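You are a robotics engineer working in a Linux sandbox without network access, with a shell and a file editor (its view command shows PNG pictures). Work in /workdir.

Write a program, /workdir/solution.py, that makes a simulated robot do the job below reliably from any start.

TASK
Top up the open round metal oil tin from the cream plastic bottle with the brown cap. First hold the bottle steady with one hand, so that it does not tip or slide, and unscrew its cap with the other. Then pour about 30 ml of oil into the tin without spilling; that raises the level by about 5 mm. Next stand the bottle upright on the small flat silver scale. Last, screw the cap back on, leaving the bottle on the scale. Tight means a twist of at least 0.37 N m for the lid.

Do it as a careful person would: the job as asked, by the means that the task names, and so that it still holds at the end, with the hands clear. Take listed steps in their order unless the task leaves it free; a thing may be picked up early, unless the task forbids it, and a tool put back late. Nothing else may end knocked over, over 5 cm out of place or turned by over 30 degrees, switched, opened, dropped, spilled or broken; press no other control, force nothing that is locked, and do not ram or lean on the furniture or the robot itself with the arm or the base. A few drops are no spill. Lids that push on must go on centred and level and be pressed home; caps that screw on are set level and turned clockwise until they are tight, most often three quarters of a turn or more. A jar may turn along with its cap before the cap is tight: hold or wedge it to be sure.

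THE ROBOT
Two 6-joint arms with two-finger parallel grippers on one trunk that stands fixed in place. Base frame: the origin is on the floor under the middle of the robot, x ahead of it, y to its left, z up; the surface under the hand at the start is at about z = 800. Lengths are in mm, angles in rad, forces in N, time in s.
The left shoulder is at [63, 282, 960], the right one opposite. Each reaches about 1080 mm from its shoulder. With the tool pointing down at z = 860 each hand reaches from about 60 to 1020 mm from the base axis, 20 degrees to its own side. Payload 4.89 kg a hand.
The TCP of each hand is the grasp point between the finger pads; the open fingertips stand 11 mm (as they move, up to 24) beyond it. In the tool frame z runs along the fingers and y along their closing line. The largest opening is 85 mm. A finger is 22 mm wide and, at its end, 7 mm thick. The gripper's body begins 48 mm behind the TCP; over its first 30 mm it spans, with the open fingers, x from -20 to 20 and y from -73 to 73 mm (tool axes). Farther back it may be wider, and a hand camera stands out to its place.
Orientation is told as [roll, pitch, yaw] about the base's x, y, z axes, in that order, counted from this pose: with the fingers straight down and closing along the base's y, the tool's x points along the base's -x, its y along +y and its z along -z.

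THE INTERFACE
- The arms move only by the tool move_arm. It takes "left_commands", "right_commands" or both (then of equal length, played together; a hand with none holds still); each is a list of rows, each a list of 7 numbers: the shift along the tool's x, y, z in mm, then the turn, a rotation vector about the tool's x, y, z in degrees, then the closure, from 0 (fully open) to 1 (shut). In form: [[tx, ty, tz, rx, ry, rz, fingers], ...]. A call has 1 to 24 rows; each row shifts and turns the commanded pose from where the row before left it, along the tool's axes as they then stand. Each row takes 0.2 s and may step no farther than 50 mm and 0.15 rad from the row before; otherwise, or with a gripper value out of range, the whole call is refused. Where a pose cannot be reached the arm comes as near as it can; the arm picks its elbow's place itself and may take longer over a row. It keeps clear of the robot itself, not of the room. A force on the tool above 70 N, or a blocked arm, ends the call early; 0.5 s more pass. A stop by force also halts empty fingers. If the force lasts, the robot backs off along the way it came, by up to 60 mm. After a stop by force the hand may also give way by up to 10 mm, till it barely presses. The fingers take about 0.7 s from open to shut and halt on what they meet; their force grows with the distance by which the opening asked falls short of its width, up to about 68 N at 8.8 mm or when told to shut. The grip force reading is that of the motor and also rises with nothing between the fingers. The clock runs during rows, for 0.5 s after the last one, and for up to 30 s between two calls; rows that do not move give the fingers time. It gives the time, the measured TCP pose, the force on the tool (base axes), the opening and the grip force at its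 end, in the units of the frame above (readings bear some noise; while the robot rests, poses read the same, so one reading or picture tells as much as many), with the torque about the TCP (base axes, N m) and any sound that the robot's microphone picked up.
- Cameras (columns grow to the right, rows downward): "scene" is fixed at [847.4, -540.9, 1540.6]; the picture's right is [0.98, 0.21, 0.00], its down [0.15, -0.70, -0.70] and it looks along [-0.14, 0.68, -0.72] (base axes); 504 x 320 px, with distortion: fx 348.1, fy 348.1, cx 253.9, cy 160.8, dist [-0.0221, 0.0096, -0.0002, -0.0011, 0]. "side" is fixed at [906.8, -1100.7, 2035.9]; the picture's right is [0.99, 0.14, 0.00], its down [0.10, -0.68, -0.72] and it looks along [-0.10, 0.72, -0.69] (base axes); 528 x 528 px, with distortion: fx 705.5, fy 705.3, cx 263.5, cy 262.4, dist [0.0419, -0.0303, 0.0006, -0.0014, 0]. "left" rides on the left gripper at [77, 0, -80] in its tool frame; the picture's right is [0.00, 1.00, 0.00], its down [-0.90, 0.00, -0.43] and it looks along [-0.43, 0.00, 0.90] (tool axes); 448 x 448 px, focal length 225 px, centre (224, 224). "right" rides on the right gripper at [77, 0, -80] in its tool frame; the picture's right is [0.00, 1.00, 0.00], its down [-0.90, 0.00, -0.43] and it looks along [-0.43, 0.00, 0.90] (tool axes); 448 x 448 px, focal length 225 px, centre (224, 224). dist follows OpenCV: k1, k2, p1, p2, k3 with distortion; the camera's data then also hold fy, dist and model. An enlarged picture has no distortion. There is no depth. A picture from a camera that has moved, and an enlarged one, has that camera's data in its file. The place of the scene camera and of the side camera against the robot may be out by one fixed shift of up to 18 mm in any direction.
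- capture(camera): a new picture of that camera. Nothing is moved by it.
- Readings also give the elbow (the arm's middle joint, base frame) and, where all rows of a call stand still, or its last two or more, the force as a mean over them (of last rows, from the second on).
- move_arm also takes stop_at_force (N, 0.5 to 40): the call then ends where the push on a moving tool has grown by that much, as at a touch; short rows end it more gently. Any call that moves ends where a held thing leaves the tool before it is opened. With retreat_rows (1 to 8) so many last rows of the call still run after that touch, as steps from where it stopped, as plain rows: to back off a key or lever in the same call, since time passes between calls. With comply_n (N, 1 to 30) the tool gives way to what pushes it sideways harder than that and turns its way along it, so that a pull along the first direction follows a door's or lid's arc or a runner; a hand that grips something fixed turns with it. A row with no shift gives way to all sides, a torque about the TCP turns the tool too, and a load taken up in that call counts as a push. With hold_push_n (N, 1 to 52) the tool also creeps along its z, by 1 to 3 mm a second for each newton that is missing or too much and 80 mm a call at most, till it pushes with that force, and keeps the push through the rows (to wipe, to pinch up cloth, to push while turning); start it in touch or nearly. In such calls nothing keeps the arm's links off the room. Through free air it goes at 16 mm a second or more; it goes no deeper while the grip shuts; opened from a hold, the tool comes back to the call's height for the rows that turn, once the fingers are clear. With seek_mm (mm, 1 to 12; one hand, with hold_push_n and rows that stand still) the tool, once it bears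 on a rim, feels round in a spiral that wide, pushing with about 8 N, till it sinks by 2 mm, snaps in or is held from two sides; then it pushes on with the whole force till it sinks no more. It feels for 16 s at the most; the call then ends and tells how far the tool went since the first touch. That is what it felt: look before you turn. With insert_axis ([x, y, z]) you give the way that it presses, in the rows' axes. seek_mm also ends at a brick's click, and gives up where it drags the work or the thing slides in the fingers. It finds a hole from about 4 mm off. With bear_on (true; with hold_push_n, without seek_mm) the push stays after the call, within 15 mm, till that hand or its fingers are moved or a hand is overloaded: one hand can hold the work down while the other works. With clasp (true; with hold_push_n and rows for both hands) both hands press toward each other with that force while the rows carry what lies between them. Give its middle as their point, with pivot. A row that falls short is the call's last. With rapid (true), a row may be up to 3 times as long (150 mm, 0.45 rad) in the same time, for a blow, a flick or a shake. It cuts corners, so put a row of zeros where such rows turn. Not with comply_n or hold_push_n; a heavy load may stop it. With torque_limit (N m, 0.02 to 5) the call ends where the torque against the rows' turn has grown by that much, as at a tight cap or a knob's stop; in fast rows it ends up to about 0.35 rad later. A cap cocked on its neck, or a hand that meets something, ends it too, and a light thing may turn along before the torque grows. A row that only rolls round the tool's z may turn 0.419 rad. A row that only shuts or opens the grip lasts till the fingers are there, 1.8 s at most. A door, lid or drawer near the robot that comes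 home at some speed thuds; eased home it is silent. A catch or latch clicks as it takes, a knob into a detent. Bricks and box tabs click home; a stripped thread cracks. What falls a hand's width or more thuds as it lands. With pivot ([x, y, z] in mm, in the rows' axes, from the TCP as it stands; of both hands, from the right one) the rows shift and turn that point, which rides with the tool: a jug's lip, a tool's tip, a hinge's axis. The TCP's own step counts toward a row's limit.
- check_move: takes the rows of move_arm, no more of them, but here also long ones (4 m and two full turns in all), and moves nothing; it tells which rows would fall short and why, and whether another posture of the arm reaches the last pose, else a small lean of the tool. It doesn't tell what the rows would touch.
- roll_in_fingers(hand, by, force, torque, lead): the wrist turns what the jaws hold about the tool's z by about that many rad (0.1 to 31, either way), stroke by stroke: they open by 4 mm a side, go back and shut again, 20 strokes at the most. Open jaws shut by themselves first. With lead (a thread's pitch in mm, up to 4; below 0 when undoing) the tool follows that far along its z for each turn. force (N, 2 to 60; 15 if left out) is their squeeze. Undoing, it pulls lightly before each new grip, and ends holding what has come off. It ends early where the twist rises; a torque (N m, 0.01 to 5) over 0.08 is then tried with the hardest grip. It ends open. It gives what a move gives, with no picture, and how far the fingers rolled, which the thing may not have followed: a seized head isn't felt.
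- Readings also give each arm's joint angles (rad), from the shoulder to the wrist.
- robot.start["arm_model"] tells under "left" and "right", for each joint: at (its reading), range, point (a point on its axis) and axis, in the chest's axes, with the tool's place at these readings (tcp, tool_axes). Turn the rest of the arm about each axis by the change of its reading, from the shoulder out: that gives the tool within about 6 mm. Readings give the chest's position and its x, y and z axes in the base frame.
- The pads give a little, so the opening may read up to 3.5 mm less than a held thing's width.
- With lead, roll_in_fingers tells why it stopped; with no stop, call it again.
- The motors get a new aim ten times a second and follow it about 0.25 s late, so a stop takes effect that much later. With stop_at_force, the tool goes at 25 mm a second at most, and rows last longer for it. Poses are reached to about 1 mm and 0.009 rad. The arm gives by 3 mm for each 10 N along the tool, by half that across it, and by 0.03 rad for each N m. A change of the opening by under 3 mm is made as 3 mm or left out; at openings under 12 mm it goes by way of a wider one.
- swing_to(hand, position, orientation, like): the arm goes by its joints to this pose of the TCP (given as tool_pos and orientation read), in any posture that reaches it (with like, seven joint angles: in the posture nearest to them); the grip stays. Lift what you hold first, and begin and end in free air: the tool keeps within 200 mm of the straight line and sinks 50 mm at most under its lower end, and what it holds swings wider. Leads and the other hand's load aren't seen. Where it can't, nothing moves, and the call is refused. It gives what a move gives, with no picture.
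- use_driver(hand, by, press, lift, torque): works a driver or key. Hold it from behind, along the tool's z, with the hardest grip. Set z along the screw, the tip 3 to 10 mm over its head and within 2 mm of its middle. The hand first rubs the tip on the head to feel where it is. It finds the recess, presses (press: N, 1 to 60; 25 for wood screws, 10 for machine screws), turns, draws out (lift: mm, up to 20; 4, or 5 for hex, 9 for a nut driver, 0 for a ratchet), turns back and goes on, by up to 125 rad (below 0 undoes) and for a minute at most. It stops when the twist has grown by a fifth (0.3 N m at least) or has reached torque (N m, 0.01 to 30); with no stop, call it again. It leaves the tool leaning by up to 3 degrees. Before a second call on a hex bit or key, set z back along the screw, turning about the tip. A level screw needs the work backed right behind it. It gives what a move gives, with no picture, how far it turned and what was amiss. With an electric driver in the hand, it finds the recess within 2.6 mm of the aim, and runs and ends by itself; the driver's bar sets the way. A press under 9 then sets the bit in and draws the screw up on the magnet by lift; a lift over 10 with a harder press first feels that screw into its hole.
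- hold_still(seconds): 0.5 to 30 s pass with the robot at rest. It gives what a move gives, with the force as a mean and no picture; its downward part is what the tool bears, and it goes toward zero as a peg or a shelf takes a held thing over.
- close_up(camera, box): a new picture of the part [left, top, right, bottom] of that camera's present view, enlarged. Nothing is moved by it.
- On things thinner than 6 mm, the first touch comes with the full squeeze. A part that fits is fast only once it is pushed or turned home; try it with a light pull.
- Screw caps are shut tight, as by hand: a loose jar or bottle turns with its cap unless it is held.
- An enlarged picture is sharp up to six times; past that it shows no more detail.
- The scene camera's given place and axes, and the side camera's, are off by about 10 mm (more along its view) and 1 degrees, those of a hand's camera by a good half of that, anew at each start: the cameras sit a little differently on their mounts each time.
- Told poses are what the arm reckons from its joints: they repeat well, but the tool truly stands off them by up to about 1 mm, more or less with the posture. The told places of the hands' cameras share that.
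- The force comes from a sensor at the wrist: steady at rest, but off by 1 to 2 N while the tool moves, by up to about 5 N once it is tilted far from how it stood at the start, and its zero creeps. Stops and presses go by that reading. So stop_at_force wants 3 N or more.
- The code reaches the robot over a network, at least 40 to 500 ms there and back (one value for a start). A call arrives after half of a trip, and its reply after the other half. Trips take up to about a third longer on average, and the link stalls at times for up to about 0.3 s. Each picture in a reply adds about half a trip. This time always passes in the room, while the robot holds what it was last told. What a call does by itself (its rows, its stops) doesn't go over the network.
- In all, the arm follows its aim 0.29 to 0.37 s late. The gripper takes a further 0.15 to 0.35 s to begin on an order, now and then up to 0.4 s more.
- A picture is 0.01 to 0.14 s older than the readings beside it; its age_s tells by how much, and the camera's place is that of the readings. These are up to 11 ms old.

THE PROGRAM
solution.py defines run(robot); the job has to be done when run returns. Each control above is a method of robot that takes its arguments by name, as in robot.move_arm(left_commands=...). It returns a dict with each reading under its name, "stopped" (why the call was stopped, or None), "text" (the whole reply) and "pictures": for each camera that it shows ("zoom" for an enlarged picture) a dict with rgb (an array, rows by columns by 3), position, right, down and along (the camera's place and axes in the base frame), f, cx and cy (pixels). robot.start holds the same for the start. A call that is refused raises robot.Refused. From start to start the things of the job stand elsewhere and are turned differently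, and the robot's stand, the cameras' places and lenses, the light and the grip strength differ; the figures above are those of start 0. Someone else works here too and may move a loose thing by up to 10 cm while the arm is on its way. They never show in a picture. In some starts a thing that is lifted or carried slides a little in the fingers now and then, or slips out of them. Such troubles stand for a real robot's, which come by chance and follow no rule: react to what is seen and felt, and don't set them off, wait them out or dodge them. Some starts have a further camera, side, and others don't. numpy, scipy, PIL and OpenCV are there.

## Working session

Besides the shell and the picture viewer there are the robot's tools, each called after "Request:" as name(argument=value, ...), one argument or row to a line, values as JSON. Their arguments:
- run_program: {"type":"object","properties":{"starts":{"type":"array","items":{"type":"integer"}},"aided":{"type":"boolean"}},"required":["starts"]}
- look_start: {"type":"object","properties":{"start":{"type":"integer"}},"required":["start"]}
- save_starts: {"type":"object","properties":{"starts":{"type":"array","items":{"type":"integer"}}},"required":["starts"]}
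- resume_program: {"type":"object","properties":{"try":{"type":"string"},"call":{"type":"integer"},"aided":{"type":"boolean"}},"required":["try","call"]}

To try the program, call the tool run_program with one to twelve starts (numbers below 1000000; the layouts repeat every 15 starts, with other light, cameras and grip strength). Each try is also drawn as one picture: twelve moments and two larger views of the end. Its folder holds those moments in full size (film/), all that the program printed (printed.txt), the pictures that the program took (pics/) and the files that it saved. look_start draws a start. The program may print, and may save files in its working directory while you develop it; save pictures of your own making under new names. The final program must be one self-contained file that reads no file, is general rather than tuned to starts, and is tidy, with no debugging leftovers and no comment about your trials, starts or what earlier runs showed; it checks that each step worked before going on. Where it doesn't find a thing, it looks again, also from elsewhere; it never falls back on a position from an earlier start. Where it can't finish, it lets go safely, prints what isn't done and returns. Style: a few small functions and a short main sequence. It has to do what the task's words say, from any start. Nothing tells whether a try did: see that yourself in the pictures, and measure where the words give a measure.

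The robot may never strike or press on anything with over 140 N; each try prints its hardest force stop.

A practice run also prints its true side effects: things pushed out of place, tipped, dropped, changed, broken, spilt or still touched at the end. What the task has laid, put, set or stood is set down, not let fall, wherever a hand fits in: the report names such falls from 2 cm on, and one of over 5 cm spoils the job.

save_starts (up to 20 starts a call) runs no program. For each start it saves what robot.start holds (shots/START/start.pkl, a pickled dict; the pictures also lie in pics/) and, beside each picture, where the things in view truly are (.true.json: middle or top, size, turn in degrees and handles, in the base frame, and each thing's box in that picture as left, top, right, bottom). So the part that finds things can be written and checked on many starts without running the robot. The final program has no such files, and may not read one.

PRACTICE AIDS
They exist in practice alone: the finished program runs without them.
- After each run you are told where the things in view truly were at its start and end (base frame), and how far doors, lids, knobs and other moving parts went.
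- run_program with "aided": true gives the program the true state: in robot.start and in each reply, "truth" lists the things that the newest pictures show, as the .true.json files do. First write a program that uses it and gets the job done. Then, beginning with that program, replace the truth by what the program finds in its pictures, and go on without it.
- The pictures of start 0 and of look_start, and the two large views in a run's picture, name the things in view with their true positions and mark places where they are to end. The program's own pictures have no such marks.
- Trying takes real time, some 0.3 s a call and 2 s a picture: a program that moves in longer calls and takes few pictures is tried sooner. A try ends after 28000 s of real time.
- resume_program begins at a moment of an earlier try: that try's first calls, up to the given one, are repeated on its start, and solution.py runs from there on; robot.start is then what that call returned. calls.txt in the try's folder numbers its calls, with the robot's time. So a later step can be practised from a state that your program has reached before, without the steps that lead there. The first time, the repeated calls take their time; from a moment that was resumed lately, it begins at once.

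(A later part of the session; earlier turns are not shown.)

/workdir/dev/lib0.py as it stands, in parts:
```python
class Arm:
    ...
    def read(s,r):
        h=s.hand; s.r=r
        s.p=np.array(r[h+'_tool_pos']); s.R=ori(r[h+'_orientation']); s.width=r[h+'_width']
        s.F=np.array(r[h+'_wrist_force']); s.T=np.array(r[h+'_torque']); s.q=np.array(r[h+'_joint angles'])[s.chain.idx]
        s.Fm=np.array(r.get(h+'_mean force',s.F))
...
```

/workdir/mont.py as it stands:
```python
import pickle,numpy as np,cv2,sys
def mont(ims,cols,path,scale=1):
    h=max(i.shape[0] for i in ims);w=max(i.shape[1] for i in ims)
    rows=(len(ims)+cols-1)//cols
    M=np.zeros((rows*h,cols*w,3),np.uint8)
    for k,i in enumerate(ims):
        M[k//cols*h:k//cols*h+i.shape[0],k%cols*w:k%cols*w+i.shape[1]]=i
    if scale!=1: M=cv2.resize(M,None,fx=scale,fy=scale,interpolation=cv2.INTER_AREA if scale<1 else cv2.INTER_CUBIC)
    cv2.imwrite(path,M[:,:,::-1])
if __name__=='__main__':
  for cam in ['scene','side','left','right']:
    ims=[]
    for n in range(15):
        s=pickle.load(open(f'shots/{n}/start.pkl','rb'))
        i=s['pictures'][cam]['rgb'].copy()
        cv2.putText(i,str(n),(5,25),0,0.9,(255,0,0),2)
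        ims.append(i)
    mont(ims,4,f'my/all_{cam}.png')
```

Request:
run_program(
  starts=[1,2,4,5,6,7,8,10,11,12,13,14],
  aided=true,
)

```text
start 1: the program ran to its end; ended at 32 s after 26 calls; force stops 0; side effects: oil bottle is still touched; picture: runs/009_start1/film.png
truly, at the start (base frame, mm): bottle of rust guard oil middle [767.0, 81.0, 879.0], turned 151.0 degrees; open oil tin middle [954.0, 126.0, 820.0], turned -102.0 degrees; small parts scale pan top [903.0, -100.0, 818.0], turned -90.0 degrees; cleaning sponge middle [590.0, -180.0, 816.0]; lid middle [767.0, 81.0, 953.0], turned 151.0 degrees; round boring tool bit middle [567.0, -15.0, 806.0], turned -90.0 degrees; steel parts tray middle [500.0, 145.0, 817.0], turned -90.0 degrees; round boring tool bit middle [477.0, -15.0, 806.0], turned -90.0 degrees; spanner middle [743.0, -120.0, 804.0], turned -89.0 degrees; small parts scale tare button middle [799.0, -155.0, 819.0], slid to -0.0 (shut 0.0, open 2.0)
truly, at the end (base frame, mm): bottle of rust guard oil middle [767.0, 81.0, 879.0], turned 152.0 degrees; open oil tin middle [954.0, 126.0, 820.0], turned -102.0 degrees; small parts scale pan top [903.0, -100.0, 818.0], turned -90.0 degrees; lid middle [767.0, 81.0, 953.0], turned 152.0 degrees; spanner middle [743.0, -120.0, 804.0], turned -89.0 degrees; small parts scale middle [885.0, -100.0, 809.0], turned -90.0 degrees; round boring tool bit middle [567.0, -15.0, 806.0], turned -90.0 degrees; small parts scale tare button middle [799.0, -155.0, 819.0], slid to -0.0 (shut 0.0, open 2.0); steel parts tray middle [500.0, 145.0, 817.0], turned -90.0 degrees; round boring tool bit middle [477.0, -15.0, 806.0], turned -90.0 degrees; cleaning sponge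 middle [590.0, -180.0, 816.0]
truly, parts that move: small parts scale tare button slides from 0 (shut) to 2 (open) mm: -0 at the start, -0 to -0 on the way, -0 at the end

start 2: the program ran to its end; ended at 26 s after 26 calls; force stops 0; side effects: oil bottle is still touched; picture: runs/009_start2/film.png
truly, at the start (base frame, mm): bottle of rust guard oil middle [753.0, 194.0, 879.0], turned 131.0 degrees; open oil tin middle [870.0, 76.0, 820.0], turned 76.0 degrees; small parts scale pan top [903.0, -100.0, 818.0], turned -90.0 degrees; lid middle [753.0, 194.0, 953.0], turned 131.0 degrees; cleaning sponge middle [590.0, -180.0, 816.0]; round boring tool bit middle [567.0, -15.0, 806.0], turned -90.0 degrees; round boring tool bit middle [477.0, -15.0, 806.0], turned -90.0 degrees; steel parts tray middle [500.0, 145.0, 817.0], turned -90.0 degrees; spanner middle [743.0, -120.0, 804.0], turned -89.0 degrees; small parts scale tare button middle [799.0, -155.0, 819.0], slid to -0.0 (shut 0.0, open 2.0)
truly, at the end (base frame, mm): bottle of rust guard oil middle [753.0, 193.0, 879.0], turned 131.0 degrees; open oil tin middle [870.0, 76.0, 820.0], turned 76.0 degrees; small parts scale pan top [903.0, -100.0, 818.0], turned -90.0 degrees; lid middle [753.0, 193.0, 954.0], turned 131.0 degrees; steel parts tray middle [500.0, 145.0, 817.0], turned -90.0 degrees; round boring tool bit middle [567.0, -15.0, 806.0], turned -90.0 degrees; small parts scale middle [885.0, -100.0, 809.0], turned -90.0 degrees; spanner middle [743.0, -120.0, 804.0], turned -89.0 degrees; round boring tool bit middle [477.0, -15.0, 806.0], turned -90.0 degrees; small parts scale tare button middle [799.0, -155.0, 819.0], slid to -0.0 (shut 0.0, open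 2.0); cleaning sponge middle [590.0, -180.0, 816.0]
truly, parts that move: small parts scale tare button slides from 0 (shut) to 2 (open) mm: -0 at the start, -0 to -0 on the way, -0 at the end

start 4: the program ran to its end; ended at 28 s after 26 calls; force stops 0; side effects: oil bottle is still touched; picture: runs/009_start4/film.png
truly, at the start (base frame, mm): bottle of rust guard oil middle [809.0, 127.0, 879.0], turned 141.0 degrees; open oil tin middle [813.0, 241.0, 820.0], turned 85.0 degrees; small parts scale pan top [903.0, -100.0, 818.0], turned -90.0 degrees; lid middle [809.0, 127.0, 953.0], turned 141.0 degrees; steel parts tray middle [500.0, 145.0, 817.0], turned -90.0 degrees; round boring tool bit middle [477.0, -15.0, 806.0], turned -90.0 degrees; cleaning sponge middle [590.0, -180.0, 816.0]; round boring tool bit middle [567.0, -15.0, 806.0], turned -90.0 degrees
truly, at the end (base frame, mm): bottle of rust guard oil middle [809.0, 127.0, 879.0], turned 142.0 degrees; open oil tin middle [813.0, 241.0, 820.0], turned 85.0 degrees; small parts scale pan top [903.0, -100.0, 818.0], turned -90.0 degrees; lid middle [809.0, 128.0, 954.0], turned 142.0 degrees; small parts scale middle [885.0, -100.0, 809.0], turned -90.0 degrees; spanner middle [743.0, -120.0, 804.0], turned -89.0 degrees; round boring tool bit middle [567.0, -15.0, 806.0], turned -90.0 degrees; small parts scale tare button middle [799.0, -155.0, 819.0], slid to -0.0 (shut 0.0, open 2.0); steel parts tray middle [500.0, 145.0, 817.0], turned -90.0 degrees; round boring tool bit middle [477.0, -15.0, 806.0], turned -90.0 degrees; cleaning sponge middle [590.0, -180.0, 816.0]
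truly, parts that move: small parts scale tare button slides from 0 (shut) to 2 (open) mm: -0 at the start, -0 to -0 on the way, -0 at the end

start 5: the program ran to its end; ended at 32 s after 26 calls; force stops 0; side effects: oil bottle is still touched; picture: runs/009_start5/film.png
truly, at the start (base frame, mm): bottle of rust guard oil middle [789.0, 53.0, 879.0], turned -107.0 degrees; open oil tin middle [942.0, 131.0, 820.0], turned 132.0 degrees; small parts scale pan top [953.0, -100.0, 818.0], turned -90.0 degrees; cleaning sponge middle [640.0, -180.0, 816.0]; round boring tool bit middle [527.0, -15.0, 806.0], turned -90.0 degrees; lid middle [789.0, 53.0, 953.0], turned -107.0 degrees; round boring tool bit middle [617.0, -15.0, 806.0], turned -90.0 degrees; steel parts tray middle [550.0, 145.0, 817.0], turned -90.0 degrees; spanner middle [793.0, -120.0, 804.0], turned -89.0 degrees
truly, at the end (base frame, mm): bottle of rust guard oil middle [789.0, 53.0, 879.0], turned -106.0 degrees; open oil tin middle [942.0, 131.0, 820.0], turned 132.0 degrees; small parts scale pan top [953.0, -100.0, 818.0], turned -90.0 degrees; lid middle [789.0, 53.0, 953.0], turned -106.0 degrees; spanner middle [793.0, -120.0, 804.0], turned -89.0 degrees; round boring tool bit middle [617.0, -15.0, 806.0], turned -90.0 degrees; small parts scale middle [935.0, -100.0, 809.0], turned -90.0 degrees; small parts scale tare button middle [849.0, -155.0, 819.0], slid to -0.0 (shut 0.0, open 2.0); steel parts tray middle [550.0, 145.0, 817.0], turned -90.0 degrees; round boring tool bit middle [527.0, -15.0, 806.0], turned -90.0 degrees; cleaning sponge middle [640.0, -180.0, 816.0]
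truly, parts that move: small parts scale tare button slides from 0 (shut) to 2 (open) mm: -0 at the start, -0 to -0 on the way, -0 at the end

start 6: the program ran to its end; ended at 31 s after 26 calls; force stops 0; side effects: oil bottle is still touched; picture: runs/009_start6/film.png
truly, at the start (base frame, mm): bottle of rust guard oil middle [797.0, 58.0, 879.0], turned -106.0 degrees; open oil tin middle [805.0, 163.0, 820.0], turned -19.0 degrees; small parts scale pan top [853.0, -100.0, 818.0], turned -90.0 degrees; cleaning sponge middle [540.0, -180.0, 816.0]; round boring tool bit middle [517.0, -15.0, 806.0], turned -90.0 degrees; spanner middle [693.0, -120.0, 804.0], turned -89.0 degrees; round boring tool bit middle [427.0, -15.0, 806.0], turned -90.0 degrees; small parts scale tare button middle [749.0, -155.0, 819.0], slid to -0.0 (shut 0.0, open 2.0); lid middle [797.0, 58.0, 953.0], turned -106.0 degrees; small parts scale middle [835.0, -100.0, 809.0], turned -90.0 degrees; steel parts tray middle [450.0, 145.0, 817.0], turned -90.0 degrees
truly, at the end (base frame, mm): bottle of rust guard oil middle [797.0, 58.0, 879.0], turned -106.0 degrees; open oil tin middle [805.0, 163.0, 820.0], turned -19.0 degrees; small parts scale pan top [853.0, -100.0, 818.0], turned -90.0 degrees; lid middle [797.0, 58.0, 953.0], turned -106.0 degrees; small parts scale middle [835.0, -100.0, 809.0], turned -90.0 degrees; spanner middle [693.0, -120.0, 804.0], turned -89.0 degrees; round boring tool bit middle [517.0, -15.0, 806.0], turned -90.0 degrees; cleaning sponge middle [540.0, -180.0, 816.0]; steel parts tray middle [450.0, 145.0, 817.0], turned -90.0 degrees; round boring tool bit middle [427.0, -15.0, 806.0], turned -90.0 degrees
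truly, parts that move: small parts scale tare button slides from 0 (shut) to 2 (open) mm: -0 at the start, -0 to -0 on the way, -0 at the end

start 7: the program ran to its end; ended at 29 s after 26 calls; force stops 0; side effects: oil bottle is still touched; picture: runs/009_start7/film.png
truly, at the start (base frame, mm): bottle of rust guard oil middle [738.0, 241.0, 879.0], turned 86.0 degrees; open oil tin middle [849.0, 143.0, 820.0], turned 165.0 degrees; small parts scale pan top [903.0, -100.0, 818.0], turned -90.0 degrees; round boring tool bit middle [567.0, -15.0, 806.0], turned -90.0 degrees; cleaning sponge middle [590.0, -180.0, 816.0]; round boring tool bit middle [477.0, -15.0, 806.0], turned -90.0 degrees; lid middle [738.0, 241.0, 953.0], turned 86.0 degrees; spanner middle [743.0, -120.0, 804.0], turned -89.0 degrees; steel parts tray middle [500.0, 145.0, 817.0], turned -90.0 degrees; small parts scale tare button middle [799.0, -155.0, 819.0], slid to -0.0 (shut 0.0, open 2.0); small parts scale middle [885.0, -100.0, 809.0], turned -90.0 degrees
truly, at the end (base frame, mm): bottle of rust guard oil middle [738.0, 241.0, 879.0], turned 86.0 degrees; open oil tin middle [849.0, 143.0, 820.0], turned 165.0 degrees; small parts scale pan top [903.0, -100.0, 818.0], turned -90.0 degrees; lid middle [738.0, 241.0, 953.0], turned 86.0 degrees; steel parts tray middle [500.0, 145.0, 817.0], turned -90.0 degrees; round boring tool bit middle [567.0, -15.0, 806.0], turned -90.0 degrees; round boring tool bit middle [477.0, -15.0, 806.0], turned -90.0 degrees; spanner middle [743.0, -120.0, 804.0], turned -89.0 degrees; small parts scale middle [885.0, -100.0, 809.0], turned -90.0 degrees; small parts scale tare button middle [799.0, -155.0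, 819.0], slid to -0.0 (shut 0.0, open 2.0)
truly, parts that move: small parts scale tare button slides from 0 (shut) to 2 (open) mm: -0 at the start, -0 to -0 on the way, -0 at the end; lead screw turns from 0 (shut) to -24840 (open) degrees: -0 at the start, -0 to -0 on the way, -0 at the end

start 8: the program ran to its end; ended at 31 s after 26 calls; force stops 0; side effects: oil bottle is still touched; picture: runs/009_start8/film.png
truly, at the start (base frame, mm): bottle of rust guard oil middle [820.0, 83.0, 879.0], turned -7.0 degrees; open oil tin middle [914.0, 217.0, 820.0], turned 130.0 degrees; small parts scale pan top [953.0, -50.0, 818.0], turned -90.0 degrees; steel parts tray middle [550.0, 195.0, 817.0], turned -90.0 degrees; lid middle [820.0, 83.0, 953.0], turned -7.0 degrees; cleaning sponge middle [640.0, -130.0, 816.0]; round boring tool bit middle [528.0, 35.0, 806.0], turned -90.0 degrees; round boring tool bit middle [618.0, 35.0, 806.0], turned -90.0 degrees
truly, at the end (base frame, mm): bottle of rust guard oil middle [821.0, 83.0, 879.0], turned -7.0 degrees; open oil tin middle [914.0, 217.0, 820.0], turned 130.0 degrees; small parts scale pan top [953.0, -50.0, 818.0], turned -90.0 degrees; lid middle [821.0, 83.0, 954.0], turned -7.0 degrees; spanner middle [793.0, -70.0, 804.0], turned -89.0 degrees; small parts scale middle [935.0, -50.0, 809.0], turned -90.0 degrees; small parts scale tare button middle [849.0, -105.0, 819.0], slid to -0.0 (shut 0.0, open 2.0); round boring tool bit middle [618.0, 35.0, 806.0], turned -90.0 degrees; cleaning sponge middle [640.0, -130.0, 816.0]; steel parts tray middle [550.0, 195.0, 817.0], turned -90.0 degrees; round boring tool bit middle [528.0, 35.0, 806.0], turned -90.0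 degrees
truly, parts that move: small parts scale tare button slides from 0 (shut) to 2 (open) mm: -0 at the start, -0 to -0 on the way, -0 at the end

start 10: the program ran to its end; ended at 26 s after 26 calls; force stops 0; side effects: oil bottle is still touched; picture: runs/009_start10/film.png
truly, at the start (base frame, mm): bottle of rust guard oil middle [824.0, 36.0, 879.0], turned -154.0 degrees; open oil tin middle [855.0, 179.0, 820.0], turned -23.0 degrees; small parts scale pan top [953.0, -100.0, 818.0], turned -90.0 degrees; cleaning sponge middle [640.0, -180.0, 816.0]; steel parts tray middle [550.0, 145.0, 817.0], turned -90.0 degrees; round boring tool bit middle [527.0, -15.0, 806.0], turned -90.0 degrees; round boring tool bit middle [617.0, -15.0, 806.0], turned -90.0 degrees; lid middle [824.0, 36.0, 953.0], turned -154.0 degrees; spanner middle [793.0, -120.0, 804.0], turned -89.0 degrees
truly, at the end (base frame, mm): bottle of rust guard oil middle [824.0, 36.0, 879.0], turned -154.0 degrees; open oil tin middle [855.0, 179.0, 820.0], turned -23.0 degrees; small parts scale pan top [953.0, -100.0, 818.0], turned -90.0 degrees; lid middle [824.0, 36.0, 953.0], turned -154.0 degrees; spanner middle [793.0, -120.0, 804.0], turned -89.0 degrees; small parts scale middle [935.0, -100.0, 809.0], turned -90.0 degrees; small parts scale tare button middle [849.0, -155.0, 819.0], slid to -0.0 (shut 0.0, open 2.0); round boring tool bit middle [617.0, -15.0, 806.0], turned -90.0 degrees; cleaning sponge middle [640.0, -180.0, 816.0]; steel parts tray middle [550.0, 145.0, 817.0], turned -90.0 degrees; round boring tool bit middle [527.0, -15.0, 806.0], turned -90.0 degrees
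truly, parts that move: small parts scale tare button slides from 0 (shut) to 2 (open) mm: -0 at the start, -0 to -0 on the way, -0 at the end

start 11: the program ran to its end; ended at 30 s after 26 calls; force stops 0; side effects: oil bottle is still touched; picture: runs/009_start11/film.png
truly, at the start (base frame, mm): bottle of rust guard oil middle [756.0, 87.0, 879.0], turned 138.0 degrees; open oil tin middle [751.0, 218.0, 820.0], turned 108.0 degrees; small parts scale pan top [853.0, -100.0, 818.0], turned -90.0 degrees; cleaning sponge middle [540.0, -180.0, 816.0]; lid middle [756.0, 87.0, 953.0], turned 138.0 degrees; round boring tool bit middle [517.0, -15.0, 806.0], turned -90.0 degrees; spanner middle [693.0, -120.0, 804.0], turned -89.0 degrees; round boring tool bit middle [427.0, -15.0, 806.0], turned -90.0 degrees; small parts scale tare button middle [749.0, -155.0, 819.0], slid to -0.0 (shut 0.0, open 2.0); steel parts tray middle [450.0, 145.0, 817.0], turned -90.0 degrees; small parts scale middle [835.0, -100.0, 809.0], turned -90.0 degrees
truly, at the end (base frame, mm): bottle of rust guard oil middle [756.0, 87.0, 879.0], turned 138.0 degrees; open oil tin middle [751.0, 218.0, 820.0], turned 108.0 degrees; small parts scale pan top [853.0, -100.0, 818.0], turned -90.0 degrees; lid middle [756.0, 87.0, 953.0], turned 138.0 degrees; small parts scale middle [835.0, -100.0, 809.0], turned -90.0 degrees; spanner middle [693.0, -120.0, 804.0], turned -89.0 degrees; small parts scale tare button middle [749.0, -155.0, 819.0], slid to -0.0 (shut 0.0, open 2.0); round boring tool bit middle [517.0, -15.0, 806.0], turned -90.0 degrees; steel parts tray middle [450.0, 145.0, 817.0], turned -90.0 degrees; cleaning sponge middle [540.0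, -180.0, 816.0]; round boring tool bit middle [427.0, -15.0, 806.0], turned -90.0 degrees
truly, parts that move: small parts scale tare button slides from 0 (shut) to 2 (open) mm: -0 at the start, -0 to -0 on the way, -0 at the end

start 12: the program ran to its end; ended at 38 s after 26 calls; force stops 0; side effects: oil bottle is still touched; picture: runs/009_start12/film.png
truly, at the start (base frame, mm): bottle of rust guard oil middle [766.0, 200.0, 879.0], turned -103.0 degrees; open oil tin middle [875.0, 115.0, 820.0], turned -11.0 degrees; small parts scale pan top [903.0, -50.0, 818.0], turned -90.0 degrees; lid middle [766.0, 200.0, 953.0], turned -103.0 degrees; cleaning sponge middle [590.0, -130.0, 816.0]; round boring tool bit middle [568.0, 35.0, 806.0], turned -90.0 degrees; round boring tool bit middle [478.0, 35.0, 806.0], turned -90.0 degrees; spanner middle [743.0, -70.0, 804.0], turned -89.0 degrees; small parts scale tare button middle [799.0, -105.0, 819.0], slid to -0.0 (shut 0.0, open 2.0); steel parts tray middle [500.0, 195.0, 817.0], turned -90.0 degrees; oiling brush middle [550.0, -450.0, 808.0], turned -90.0 degrees; small parts scale middle [885.0, -50.0, 809.0], turned -90.0 degrees
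truly, at the end (base frame, mm): bottle of rust guard oil middle [766.0, 200.0, 879.0], turned -103.0 degrees; open oil tin middle [875.0, 115.0, 820.0], turned -11.0 degrees; small parts scale pan top [903.0, -50.0, 818.0], turned -90.0 degrees; lid middle [766.0, 200.0, 953.0], turned -103.0 degrees; round boring tool bit middle [568.0, 35.0, 806.0], turned -90.0 degrees; steel parts tray middle [500.0, 195.0, 817.0], turned -90.0 degrees; small parts scale middle [885.0, -50.0, 809.0], turned -90.0 degrees; spanner middle [743.0, -70.0, 804.0], turned -89.0 degrees; small parts scale tare button middle [799.0, -105.0, 819.0], slid to -0.0 (shut 0.0, open 2.0); round boring tool bit middle [478.0, 35.0, 806.0], turned -90.0 degrees; cleaning sponge middle [590.0, -130.0, 816.0]
truly, parts that move: small parts scale tare button slides from 0 (shut) to 2 (open) mm: -0 at the start, -0 to -0 on the way, -0 at the end

start 13: the program ran to its end; ended at 29 s after 26 calls; force stops 0; side effects: oil bottle is still touched; picture: runs/009_start13/film.png
truly, at the start (base frame, mm): bottle of rust guard oil middle [754.0, 145.0, 879.0], turned -68.0 degrees; open oil tin middle [950.0, 159.0, 820.0], turned -72.0 degrees; small parts scale pan top [903.0, -100.0, 818.0], turned -90.0 degrees; cleaning sponge middle [590.0, -180.0, 816.0]; lid middle [754.0, 145.0, 953.0], turned -68.0 degrees; round boring tool bit middle [567.0, -15.0, 806.0], turned -90.0 degrees; round boring tool bit middle [477.0, -15.0, 806.0], turned -90.0 degrees; steel parts tray middle [500.0, 145.0, 817.0], turned -90.0 degrees; spanner middle [743.0, -120.0, 804.0], turned -89.0 degrees; small parts scale tare button middle [799.0, -155.0, 819.0], slid to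 -0.0 (shut 0.0, open 2.0)
truly, at the end (base frame, mm): bottle of rust guard oil middle [754.0, 145.0, 879.0], turned -68.0 degrees; open oil tin middle [950.0, 159.0, 820.0], turned -72.0 degrees; small parts scale pan top [903.0, -100.0, 818.0], turned -90.0 degrees; lid middle [754.0, 145.0, 954.0], turned -68.0 degrees; round boring tool bit middle [567.0, -15.0, 806.0], turned -90.0 degrees; steel parts tray middle [500.0, 145.0, 817.0], turned -90.0 degrees; spanner middle [743.0, -120.0, 804.0], turned -89.0 degrees; small parts scale middle [885.0, -100.0, 809.0], turned -90.0 degrees; small parts scale tare button middle [799.0, -155.0, 819.0], slid to -0.0 (shut 0.0, open 2.0); round boring tool bit middle [477.0, -15.0, 806.0], turned -90.0 degrees; cleaning sponge middle [590.0, -180.0, 816.0]
truly, parts that move: small parts scale tare button slides from 0 (shut) to 2 (open) mm: -0 at the start, -0 to -0 on the way, -0 at the end

start 14: the program ran to its end; ended at 26 s after 26 calls; force stops 0; side effects: oil bottle is still touched; picture: runs/009_start14/film.png
truly, at the start (base frame, mm): bottle of rust guard oil middle [694.0, 245.0, 879.0], turned -138.0 degrees; open oil tin middle [844.0, 190.0, 820.0], turned 69.0 degrees; small parts scale pan top [853.0, -100.0, 818.0], turned -90.0 degrees; lid middle [694.0, 245.0, 953.0], turned -138.0 degrees; cleaning sponge middle [540.0, -180.0, 816.0]; round boring tool bit middle [517.0, -15.0, 806.0], turned -90.0 degrees; spanner middle [693.0, -120.0, 804.0], turned -89.0 degrees; round boring tool bit middle [427.0, -15.0, 806.0], turned -90.0 degrees; small parts scale tare button middle [749.0, -155.0, 819.0], slid to -0.0 (shut 0.0, open 2.0); steel parts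 tray middle [450.0, 145.0, 817.0], turned -90.0 degrees; small parts scale middle [835.0, -100.0, 809.0], turned -90.0 degrees
truly, at the end (base frame, mm): bottle of rust guard oil middle [694.0, 245.0, 879.0], turned -138.0 degrees; open oil tin middle [844.0, 190.0, 820.0], turned 69.0 degrees; small parts scale pan top [853.0, -100.0, 818.0], turned -90.0 degrees; lid middle [694.0, 245.0, 954.0], turned -138.0 degrees; steel parts tray middle [450.0, 145.0, 817.0], turned -90.0 degrees; round boring tool bit middle [517.0, -15.0, 806.0], turned -90.0 degrees; small parts scale middle [835.0, -100.0, 809.0], turned -90.0 degrees; round boring tool bit middle [427.0, -15.0, 806.0], turned -90.0 degrees; spanner middle [693.0, -120.0, 804.0], turned -89.0 degrees; small parts scale tare button middle [749.0, -155.0, 819.0], slid to -0.0 (shut 0.0, open 2.0)
truly, parts that move: small parts scale tare button slides from 0 (shut) to 2 (open) mm: -0 at the start, -0 to -0 on the way, -0 at the end
```

```bash
cd /workdir; cat > dev/vision0.py <<'E'
import itertools, cv2, numpy as np
from scipy.optimize import least_squares
from scipy.spatial.transform import Rotation
class View:
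    """A picture with its camera's place, corrected by the mount's error."""
    def __init__(self, picture, mount=np.zeros(6)):
        told = np.c_[picture["right"], picture["down"], picture["along"]]
        self.rgb = picture["rgb"]
        self.place = picture["position"] + told @ mount[:3]
        self.axes = told @ Rotation.from_rotvec(mount[3:], degrees=True).as_matrix()
        self.f, self.centre = picture["f"], np.array([picture["cx"], picture["cy"]]) - PIX
    def project(self, points):
        local = (np.asarray(points, float) - self.place) @ self.axes
        return self.centre + self.f * local[..., :2] / np.maximum(local[..., 2:], 1.0)
    def rays(self, pixels):
        rays = np.c_[(pixels - self.centre) / self.f, np.ones(len(pixels))] @ self.axes.T
        return rays / np.linalg.norm(rays, axis=1, keepdims=True)
PIX=0.5
def matched_features(pictures):
    sift = cv2.SIFT_create(contrastThreshold=0.02, enable_precise_upscale=True)
    found = []
    for picture in pictures:
        grey = cv2.cvtColor(picture["rgb"], cv2.COLOR_RGB2GRAY)
        keys, looks = sift.detectAndCompute(grey, None)
        found.append((np.array([key.pt for key in keys]), looks))
    pairs = []
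    for i, j in itertools.combinations(range(len(pictures)), 2):
        near = cv2.BFMatcher().knnMatch(found[i][1], found[j][1], k=2)
        good = np.array([(a.queryIdx, a.trainIdx) for a, b in near if a.distance < 0.8 * b.distance])
        u, v = found[i][0][good[:, 0]], found[j][0][good[:, 1]]
        moved = np.linalg.norm(u - v, axis=1) > 5
        pairs.append((i, j, u[moved], v[moved]))
    return pairs
def calibrate(pictures,pairs=None):
    pairs = pairs or matched_features(pictures)
    def misses(mount):
        views = [View(p, mount) for p in pictures]
        out = []
        for i, j, u, v in pairs:
            a, b = views[i].rays(u), views[j].rays(v)
            base = views[j].place - views[i].place
            na, nb = np.cross(base, a), np.cross(base, b)
            out.append(views[i].f * (na * b).sum(1) / np.sqrt((na ** 2 + nb ** 2).sum(1)))
        return np.concatenate(out)
    mount = np.zeros(6)
    for scale in (4, 1.5, 0.6, 0.3):
        s=least_squares(lambda m: np.r_[misses(m), 0.3 * m / [8, 8, 8, 1, 1, 1]], mount, loss="cauchy", f_scale=scale, x_scale=[8,8,8,1,1,1]); mount=s.x
    r=misses(mount); J=s.jac
    return mount,(np.abs(r)<0.6).sum(),np.sqrt(np.diag(np.linalg.inv(J.T@J)))*0.3
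E
cat > t3.py <<'E'
import glob,pickle,time
exec(open('dev/vision0.py').read())
np.set_printoptions(precision=2,suppress=True,linewidth=200)
M={}
for d in sorted(glob.glob('runs/00[89]_*'),key=lambda s:int(s.split('start')[1])):
    D=pickle.load(open(d+'/data.pkl','rb'))
    for h in('left','right'):
        t=time.time(); m,n,sd=calibrate([D[h+str(k)]['pic'] for k in range(4)]); M[d,h]=m
        print(d[9:],h,m,n,sd,round(time.time()-t,1))
pickle.dump(M,open('my/mounts.pkl','wb'))
E
python3 t3.py
```

```text
start0 left [ 2.28 -6.35  3.84 -0.28 -0.56 -0.13] 253 [0.28 0.23 0.98 0.01 0.01 0.06] 0.3
start0 right [ 7.02  0.25 11.37 -0.56  0.48 -0.33] 411 [0.92 0.83 0.47 0.09 0.11 0.12] 0.3
start1 left [-2.79 -2.65  2.58 -0.14  0.5  -0.47] 279 [0.19 0.28 0.94 0.02 0.01 0.06] 0.3
start1 right [ 4.22  2.32  5.81 -0.22  0.17 -0.26] 292 [1.28 1.26 0.54 0.11 0.13 0.15] 0.3
start2 left [ 3.82  2.27  2.98  0.17 -0.06 -0.34] 114 [0.31 0.28 1.01 0.02 0.03 0.11] 0.3
start2 right [-3.59  0.55  9.77  0.02 -0.27 -0.21] 284 [1.16 1.18 0.37 0.11 0.12 0.11] 0.3
start3 left [ 5.03 -3.75  1.73  0.16  0.52  0.21] 166 [0.4  0.36 1.43 0.02 0.02 0.08] 0.2
start3 right [-2.14 -0.14  5.12  0.03  0.1  -0.12] 186 [0.87 1.49 0.74 0.08 0.08 0.09] 0.3
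start4 left [ 17.4    8.23 -12.46  -0.11  -0.22   0.81] 74 [0.16 0.04 0.72 0.02 0.05 0.09] 0.3
start4 right [-5.56 -2.9   3.35 -0.05 -0.7   0.04] 203 [1.23 1.12 0.68 0.11 0.09 0.09] 0.3
start5 left [-0.2   1.67  3.86 -0.02  0.46  0.34] 260 [0.33 0.27 0.89 0.02 0.02 0.06] 0.3
start5 right [-2.53  1.05 -4.44  0.1   0.47  0.11] 227 [1.33 1.   0.74 0.14 0.15 0.18] 0.3
start6 left [-0.17 -3.44 -0.78 -0.06  0.22  0.3 ] 294 [0.25 0.14 1.01 0.01 0.01 0.07] 0.3
start6 right [-4.41  0.17  7.56  0.17  0.5  -0.02] 194 [1.44 1.59 0.63 0.11 0.16 0.17] 0.2
start7 left [-2.51  1.3   1.4  -0.04  0.18 -0.02] 337 [0.34 0.47 0.76 0.02 0.02 0.06] 0.3
start7 right [  16.66 -147.76  -58.69   -0.9     1.02    2.89] 83 [2.04 0.74 1.21 0.18 0.16 0.16] 0.3
start8 left [-4.81  2.31  2.15  0.12  0.12  0.26] 300 [0.15 0.14 0.66 0.01 0.02 0.07] 0.3
start8 right [  0.98   3.51 -12.68   0.29   0.03  -0.04] 202 [1.18 1.14 0.78 0.13 0.13 0.18] 0.4
start10 left [ 0.58 -8.44  1.99 -0.5   0.13 -0.27] 376 [0.23 0.25 0.74 0.01 0.01 0.05] 0.3
start10 right [-1.31  4.26 -1.54  0.08 -0.59  0.22] 156 [1.33 1.4  0.85 0.13 0.15 0.17] 0.2
start11 left [-4.67  0.82 -2.04  0.58 -0.14  0.15] 167 [0.35 0.32 0.83 0.02 0.03 0.08] 0.3
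start11 right [-5.86 -4.38 -2.06 -0.28 -0.15  0.55] 224 [1.23 1.41 0.58 0.11 0.13 0.12] 0.3
start12 left [  1.23  13.38 -11.67   0.26   0.79   0.68] 135 [0.3  0.14 1.47 0.04 0.08 0.21] 0.2
start12 right [ 0.54 -0.64 -4.85  0.42  0.19  0.26] 208 [1.2  1.42 0.54 0.13 0.12 0.16] 0.3
start13 left [ 2.95 -2.27 -7.99  0.41 -0.91 -0.44] 233 [0.31 0.34 0.72 0.02 0.02 0.07] 0.3
start13 right [-7.99 -4.74  4.32 -0.15 -0.22  0.18] 222 [1.5  1.36 0.69 0.14 0.15 0.19] 0.3
start14 left [10.58 -4.08 -2.47 -0.53 -0.72 -0.75] 112 [0.53 0.63 1.1  0.04 0.05 0.11] 0.3
start14 right [-2.55 -2.08  5.44  0.22 -0.01  0.26] 354 [1.14 1.1  0.51 0.1  0.11 0.13] 0.3
```

```bash
cd /workdir; python3 -c "
import pickle
from mont import *
ims=[]
for d in ['runs/008_start0','runs/009_start6']:
    D=pickle.load(open(d+'/data.pkl','rb'))
    ims+=[D[k]['pic']['rgb'] for k in ['left1','left2','left3','right1','right2','right3']]
mont(ims,6,'my/a.png',0.72)"
```

```text
(no output)
```

View /workdir/my/a.png

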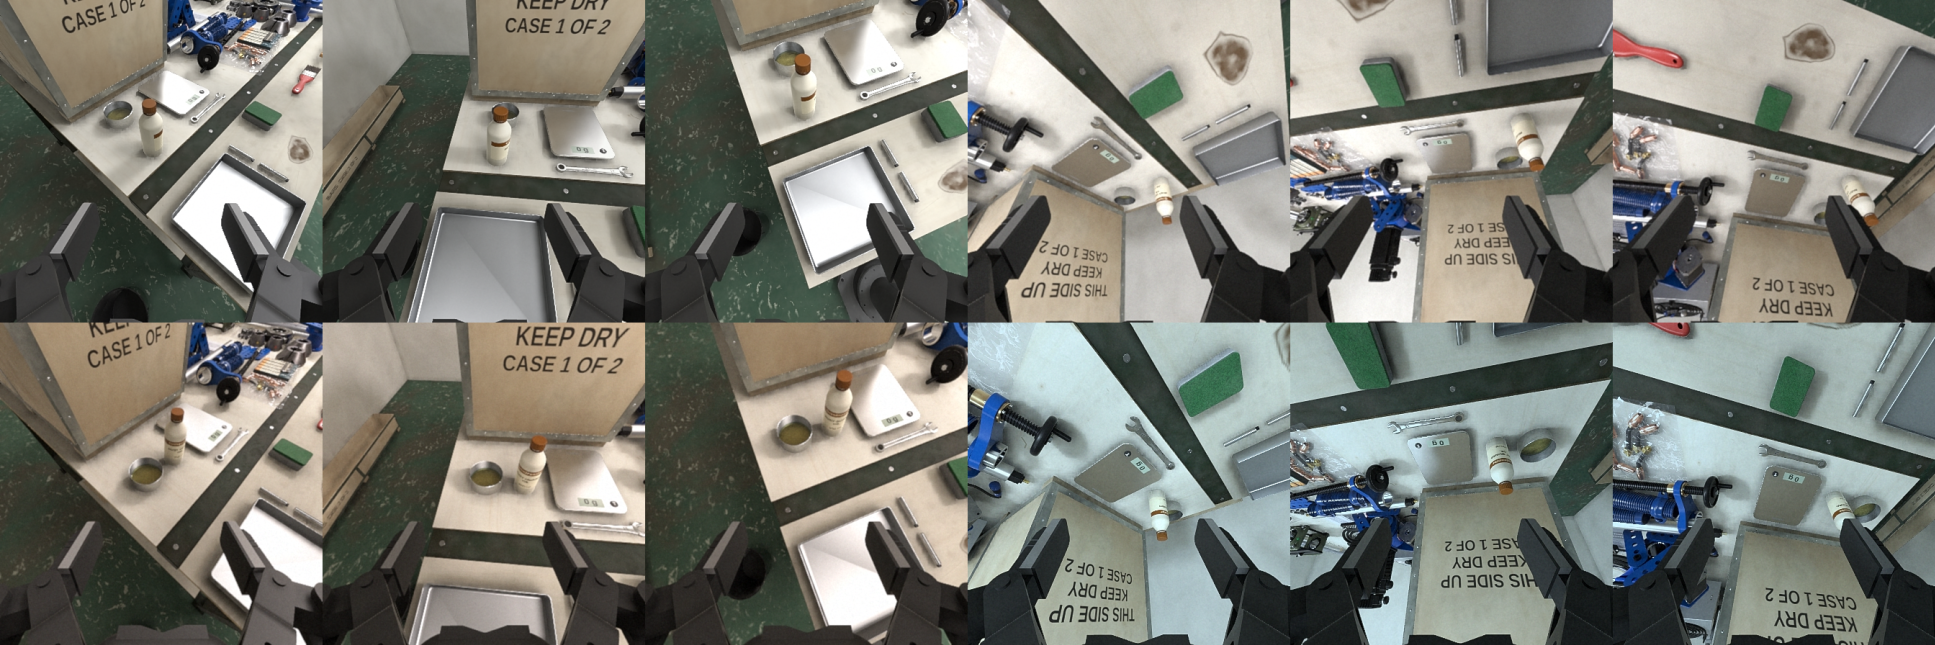

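```bash
cd /workdir; cat > t4.py <<'E'
import glob,pickle,time
exec(open('dev/vision0.py').read())
from mont import mont
M=pickle.load(open('my/mounts.pkl','rb'))
ims=[]
for d,h in [('runs/009_start7','left'),('runs/009_start10','left')]:
    D=pickle.load(open(d+'/data.pkl','rb'))
    st=np.array([D[h+str(k)]['pic']['rgb'] for k in range(4)]).astype(float)
    e=D[h+'2']; V=View(e['pic'],M[d,h])
    k=6;x0,y0=70,240
    im=cv2.resize((255*(st.mean(0)[y0:y0+125,x0:x0+310]/255.)**0.6).astype(np.uint8),None,fx=k,fy=k,interpolation=cv2.INTER_CUBIC)
    for sg in(-1,1):
        for X in [(x,sg*y,z) for x in(-11,11) for y in (42.6,49.6) for z in (11,-26.5)]:
            u=V.project(e['p']+e['R']@X); cv2.circle(im,tuple(((u-[x0,y0]+.5)*k).astype(int)),2,(255,0,0),-1)
    ims.append(im)
mont(ims,1,'my/a.png',0.85)
E
python3 t4.py
```

```text
(no output)
```

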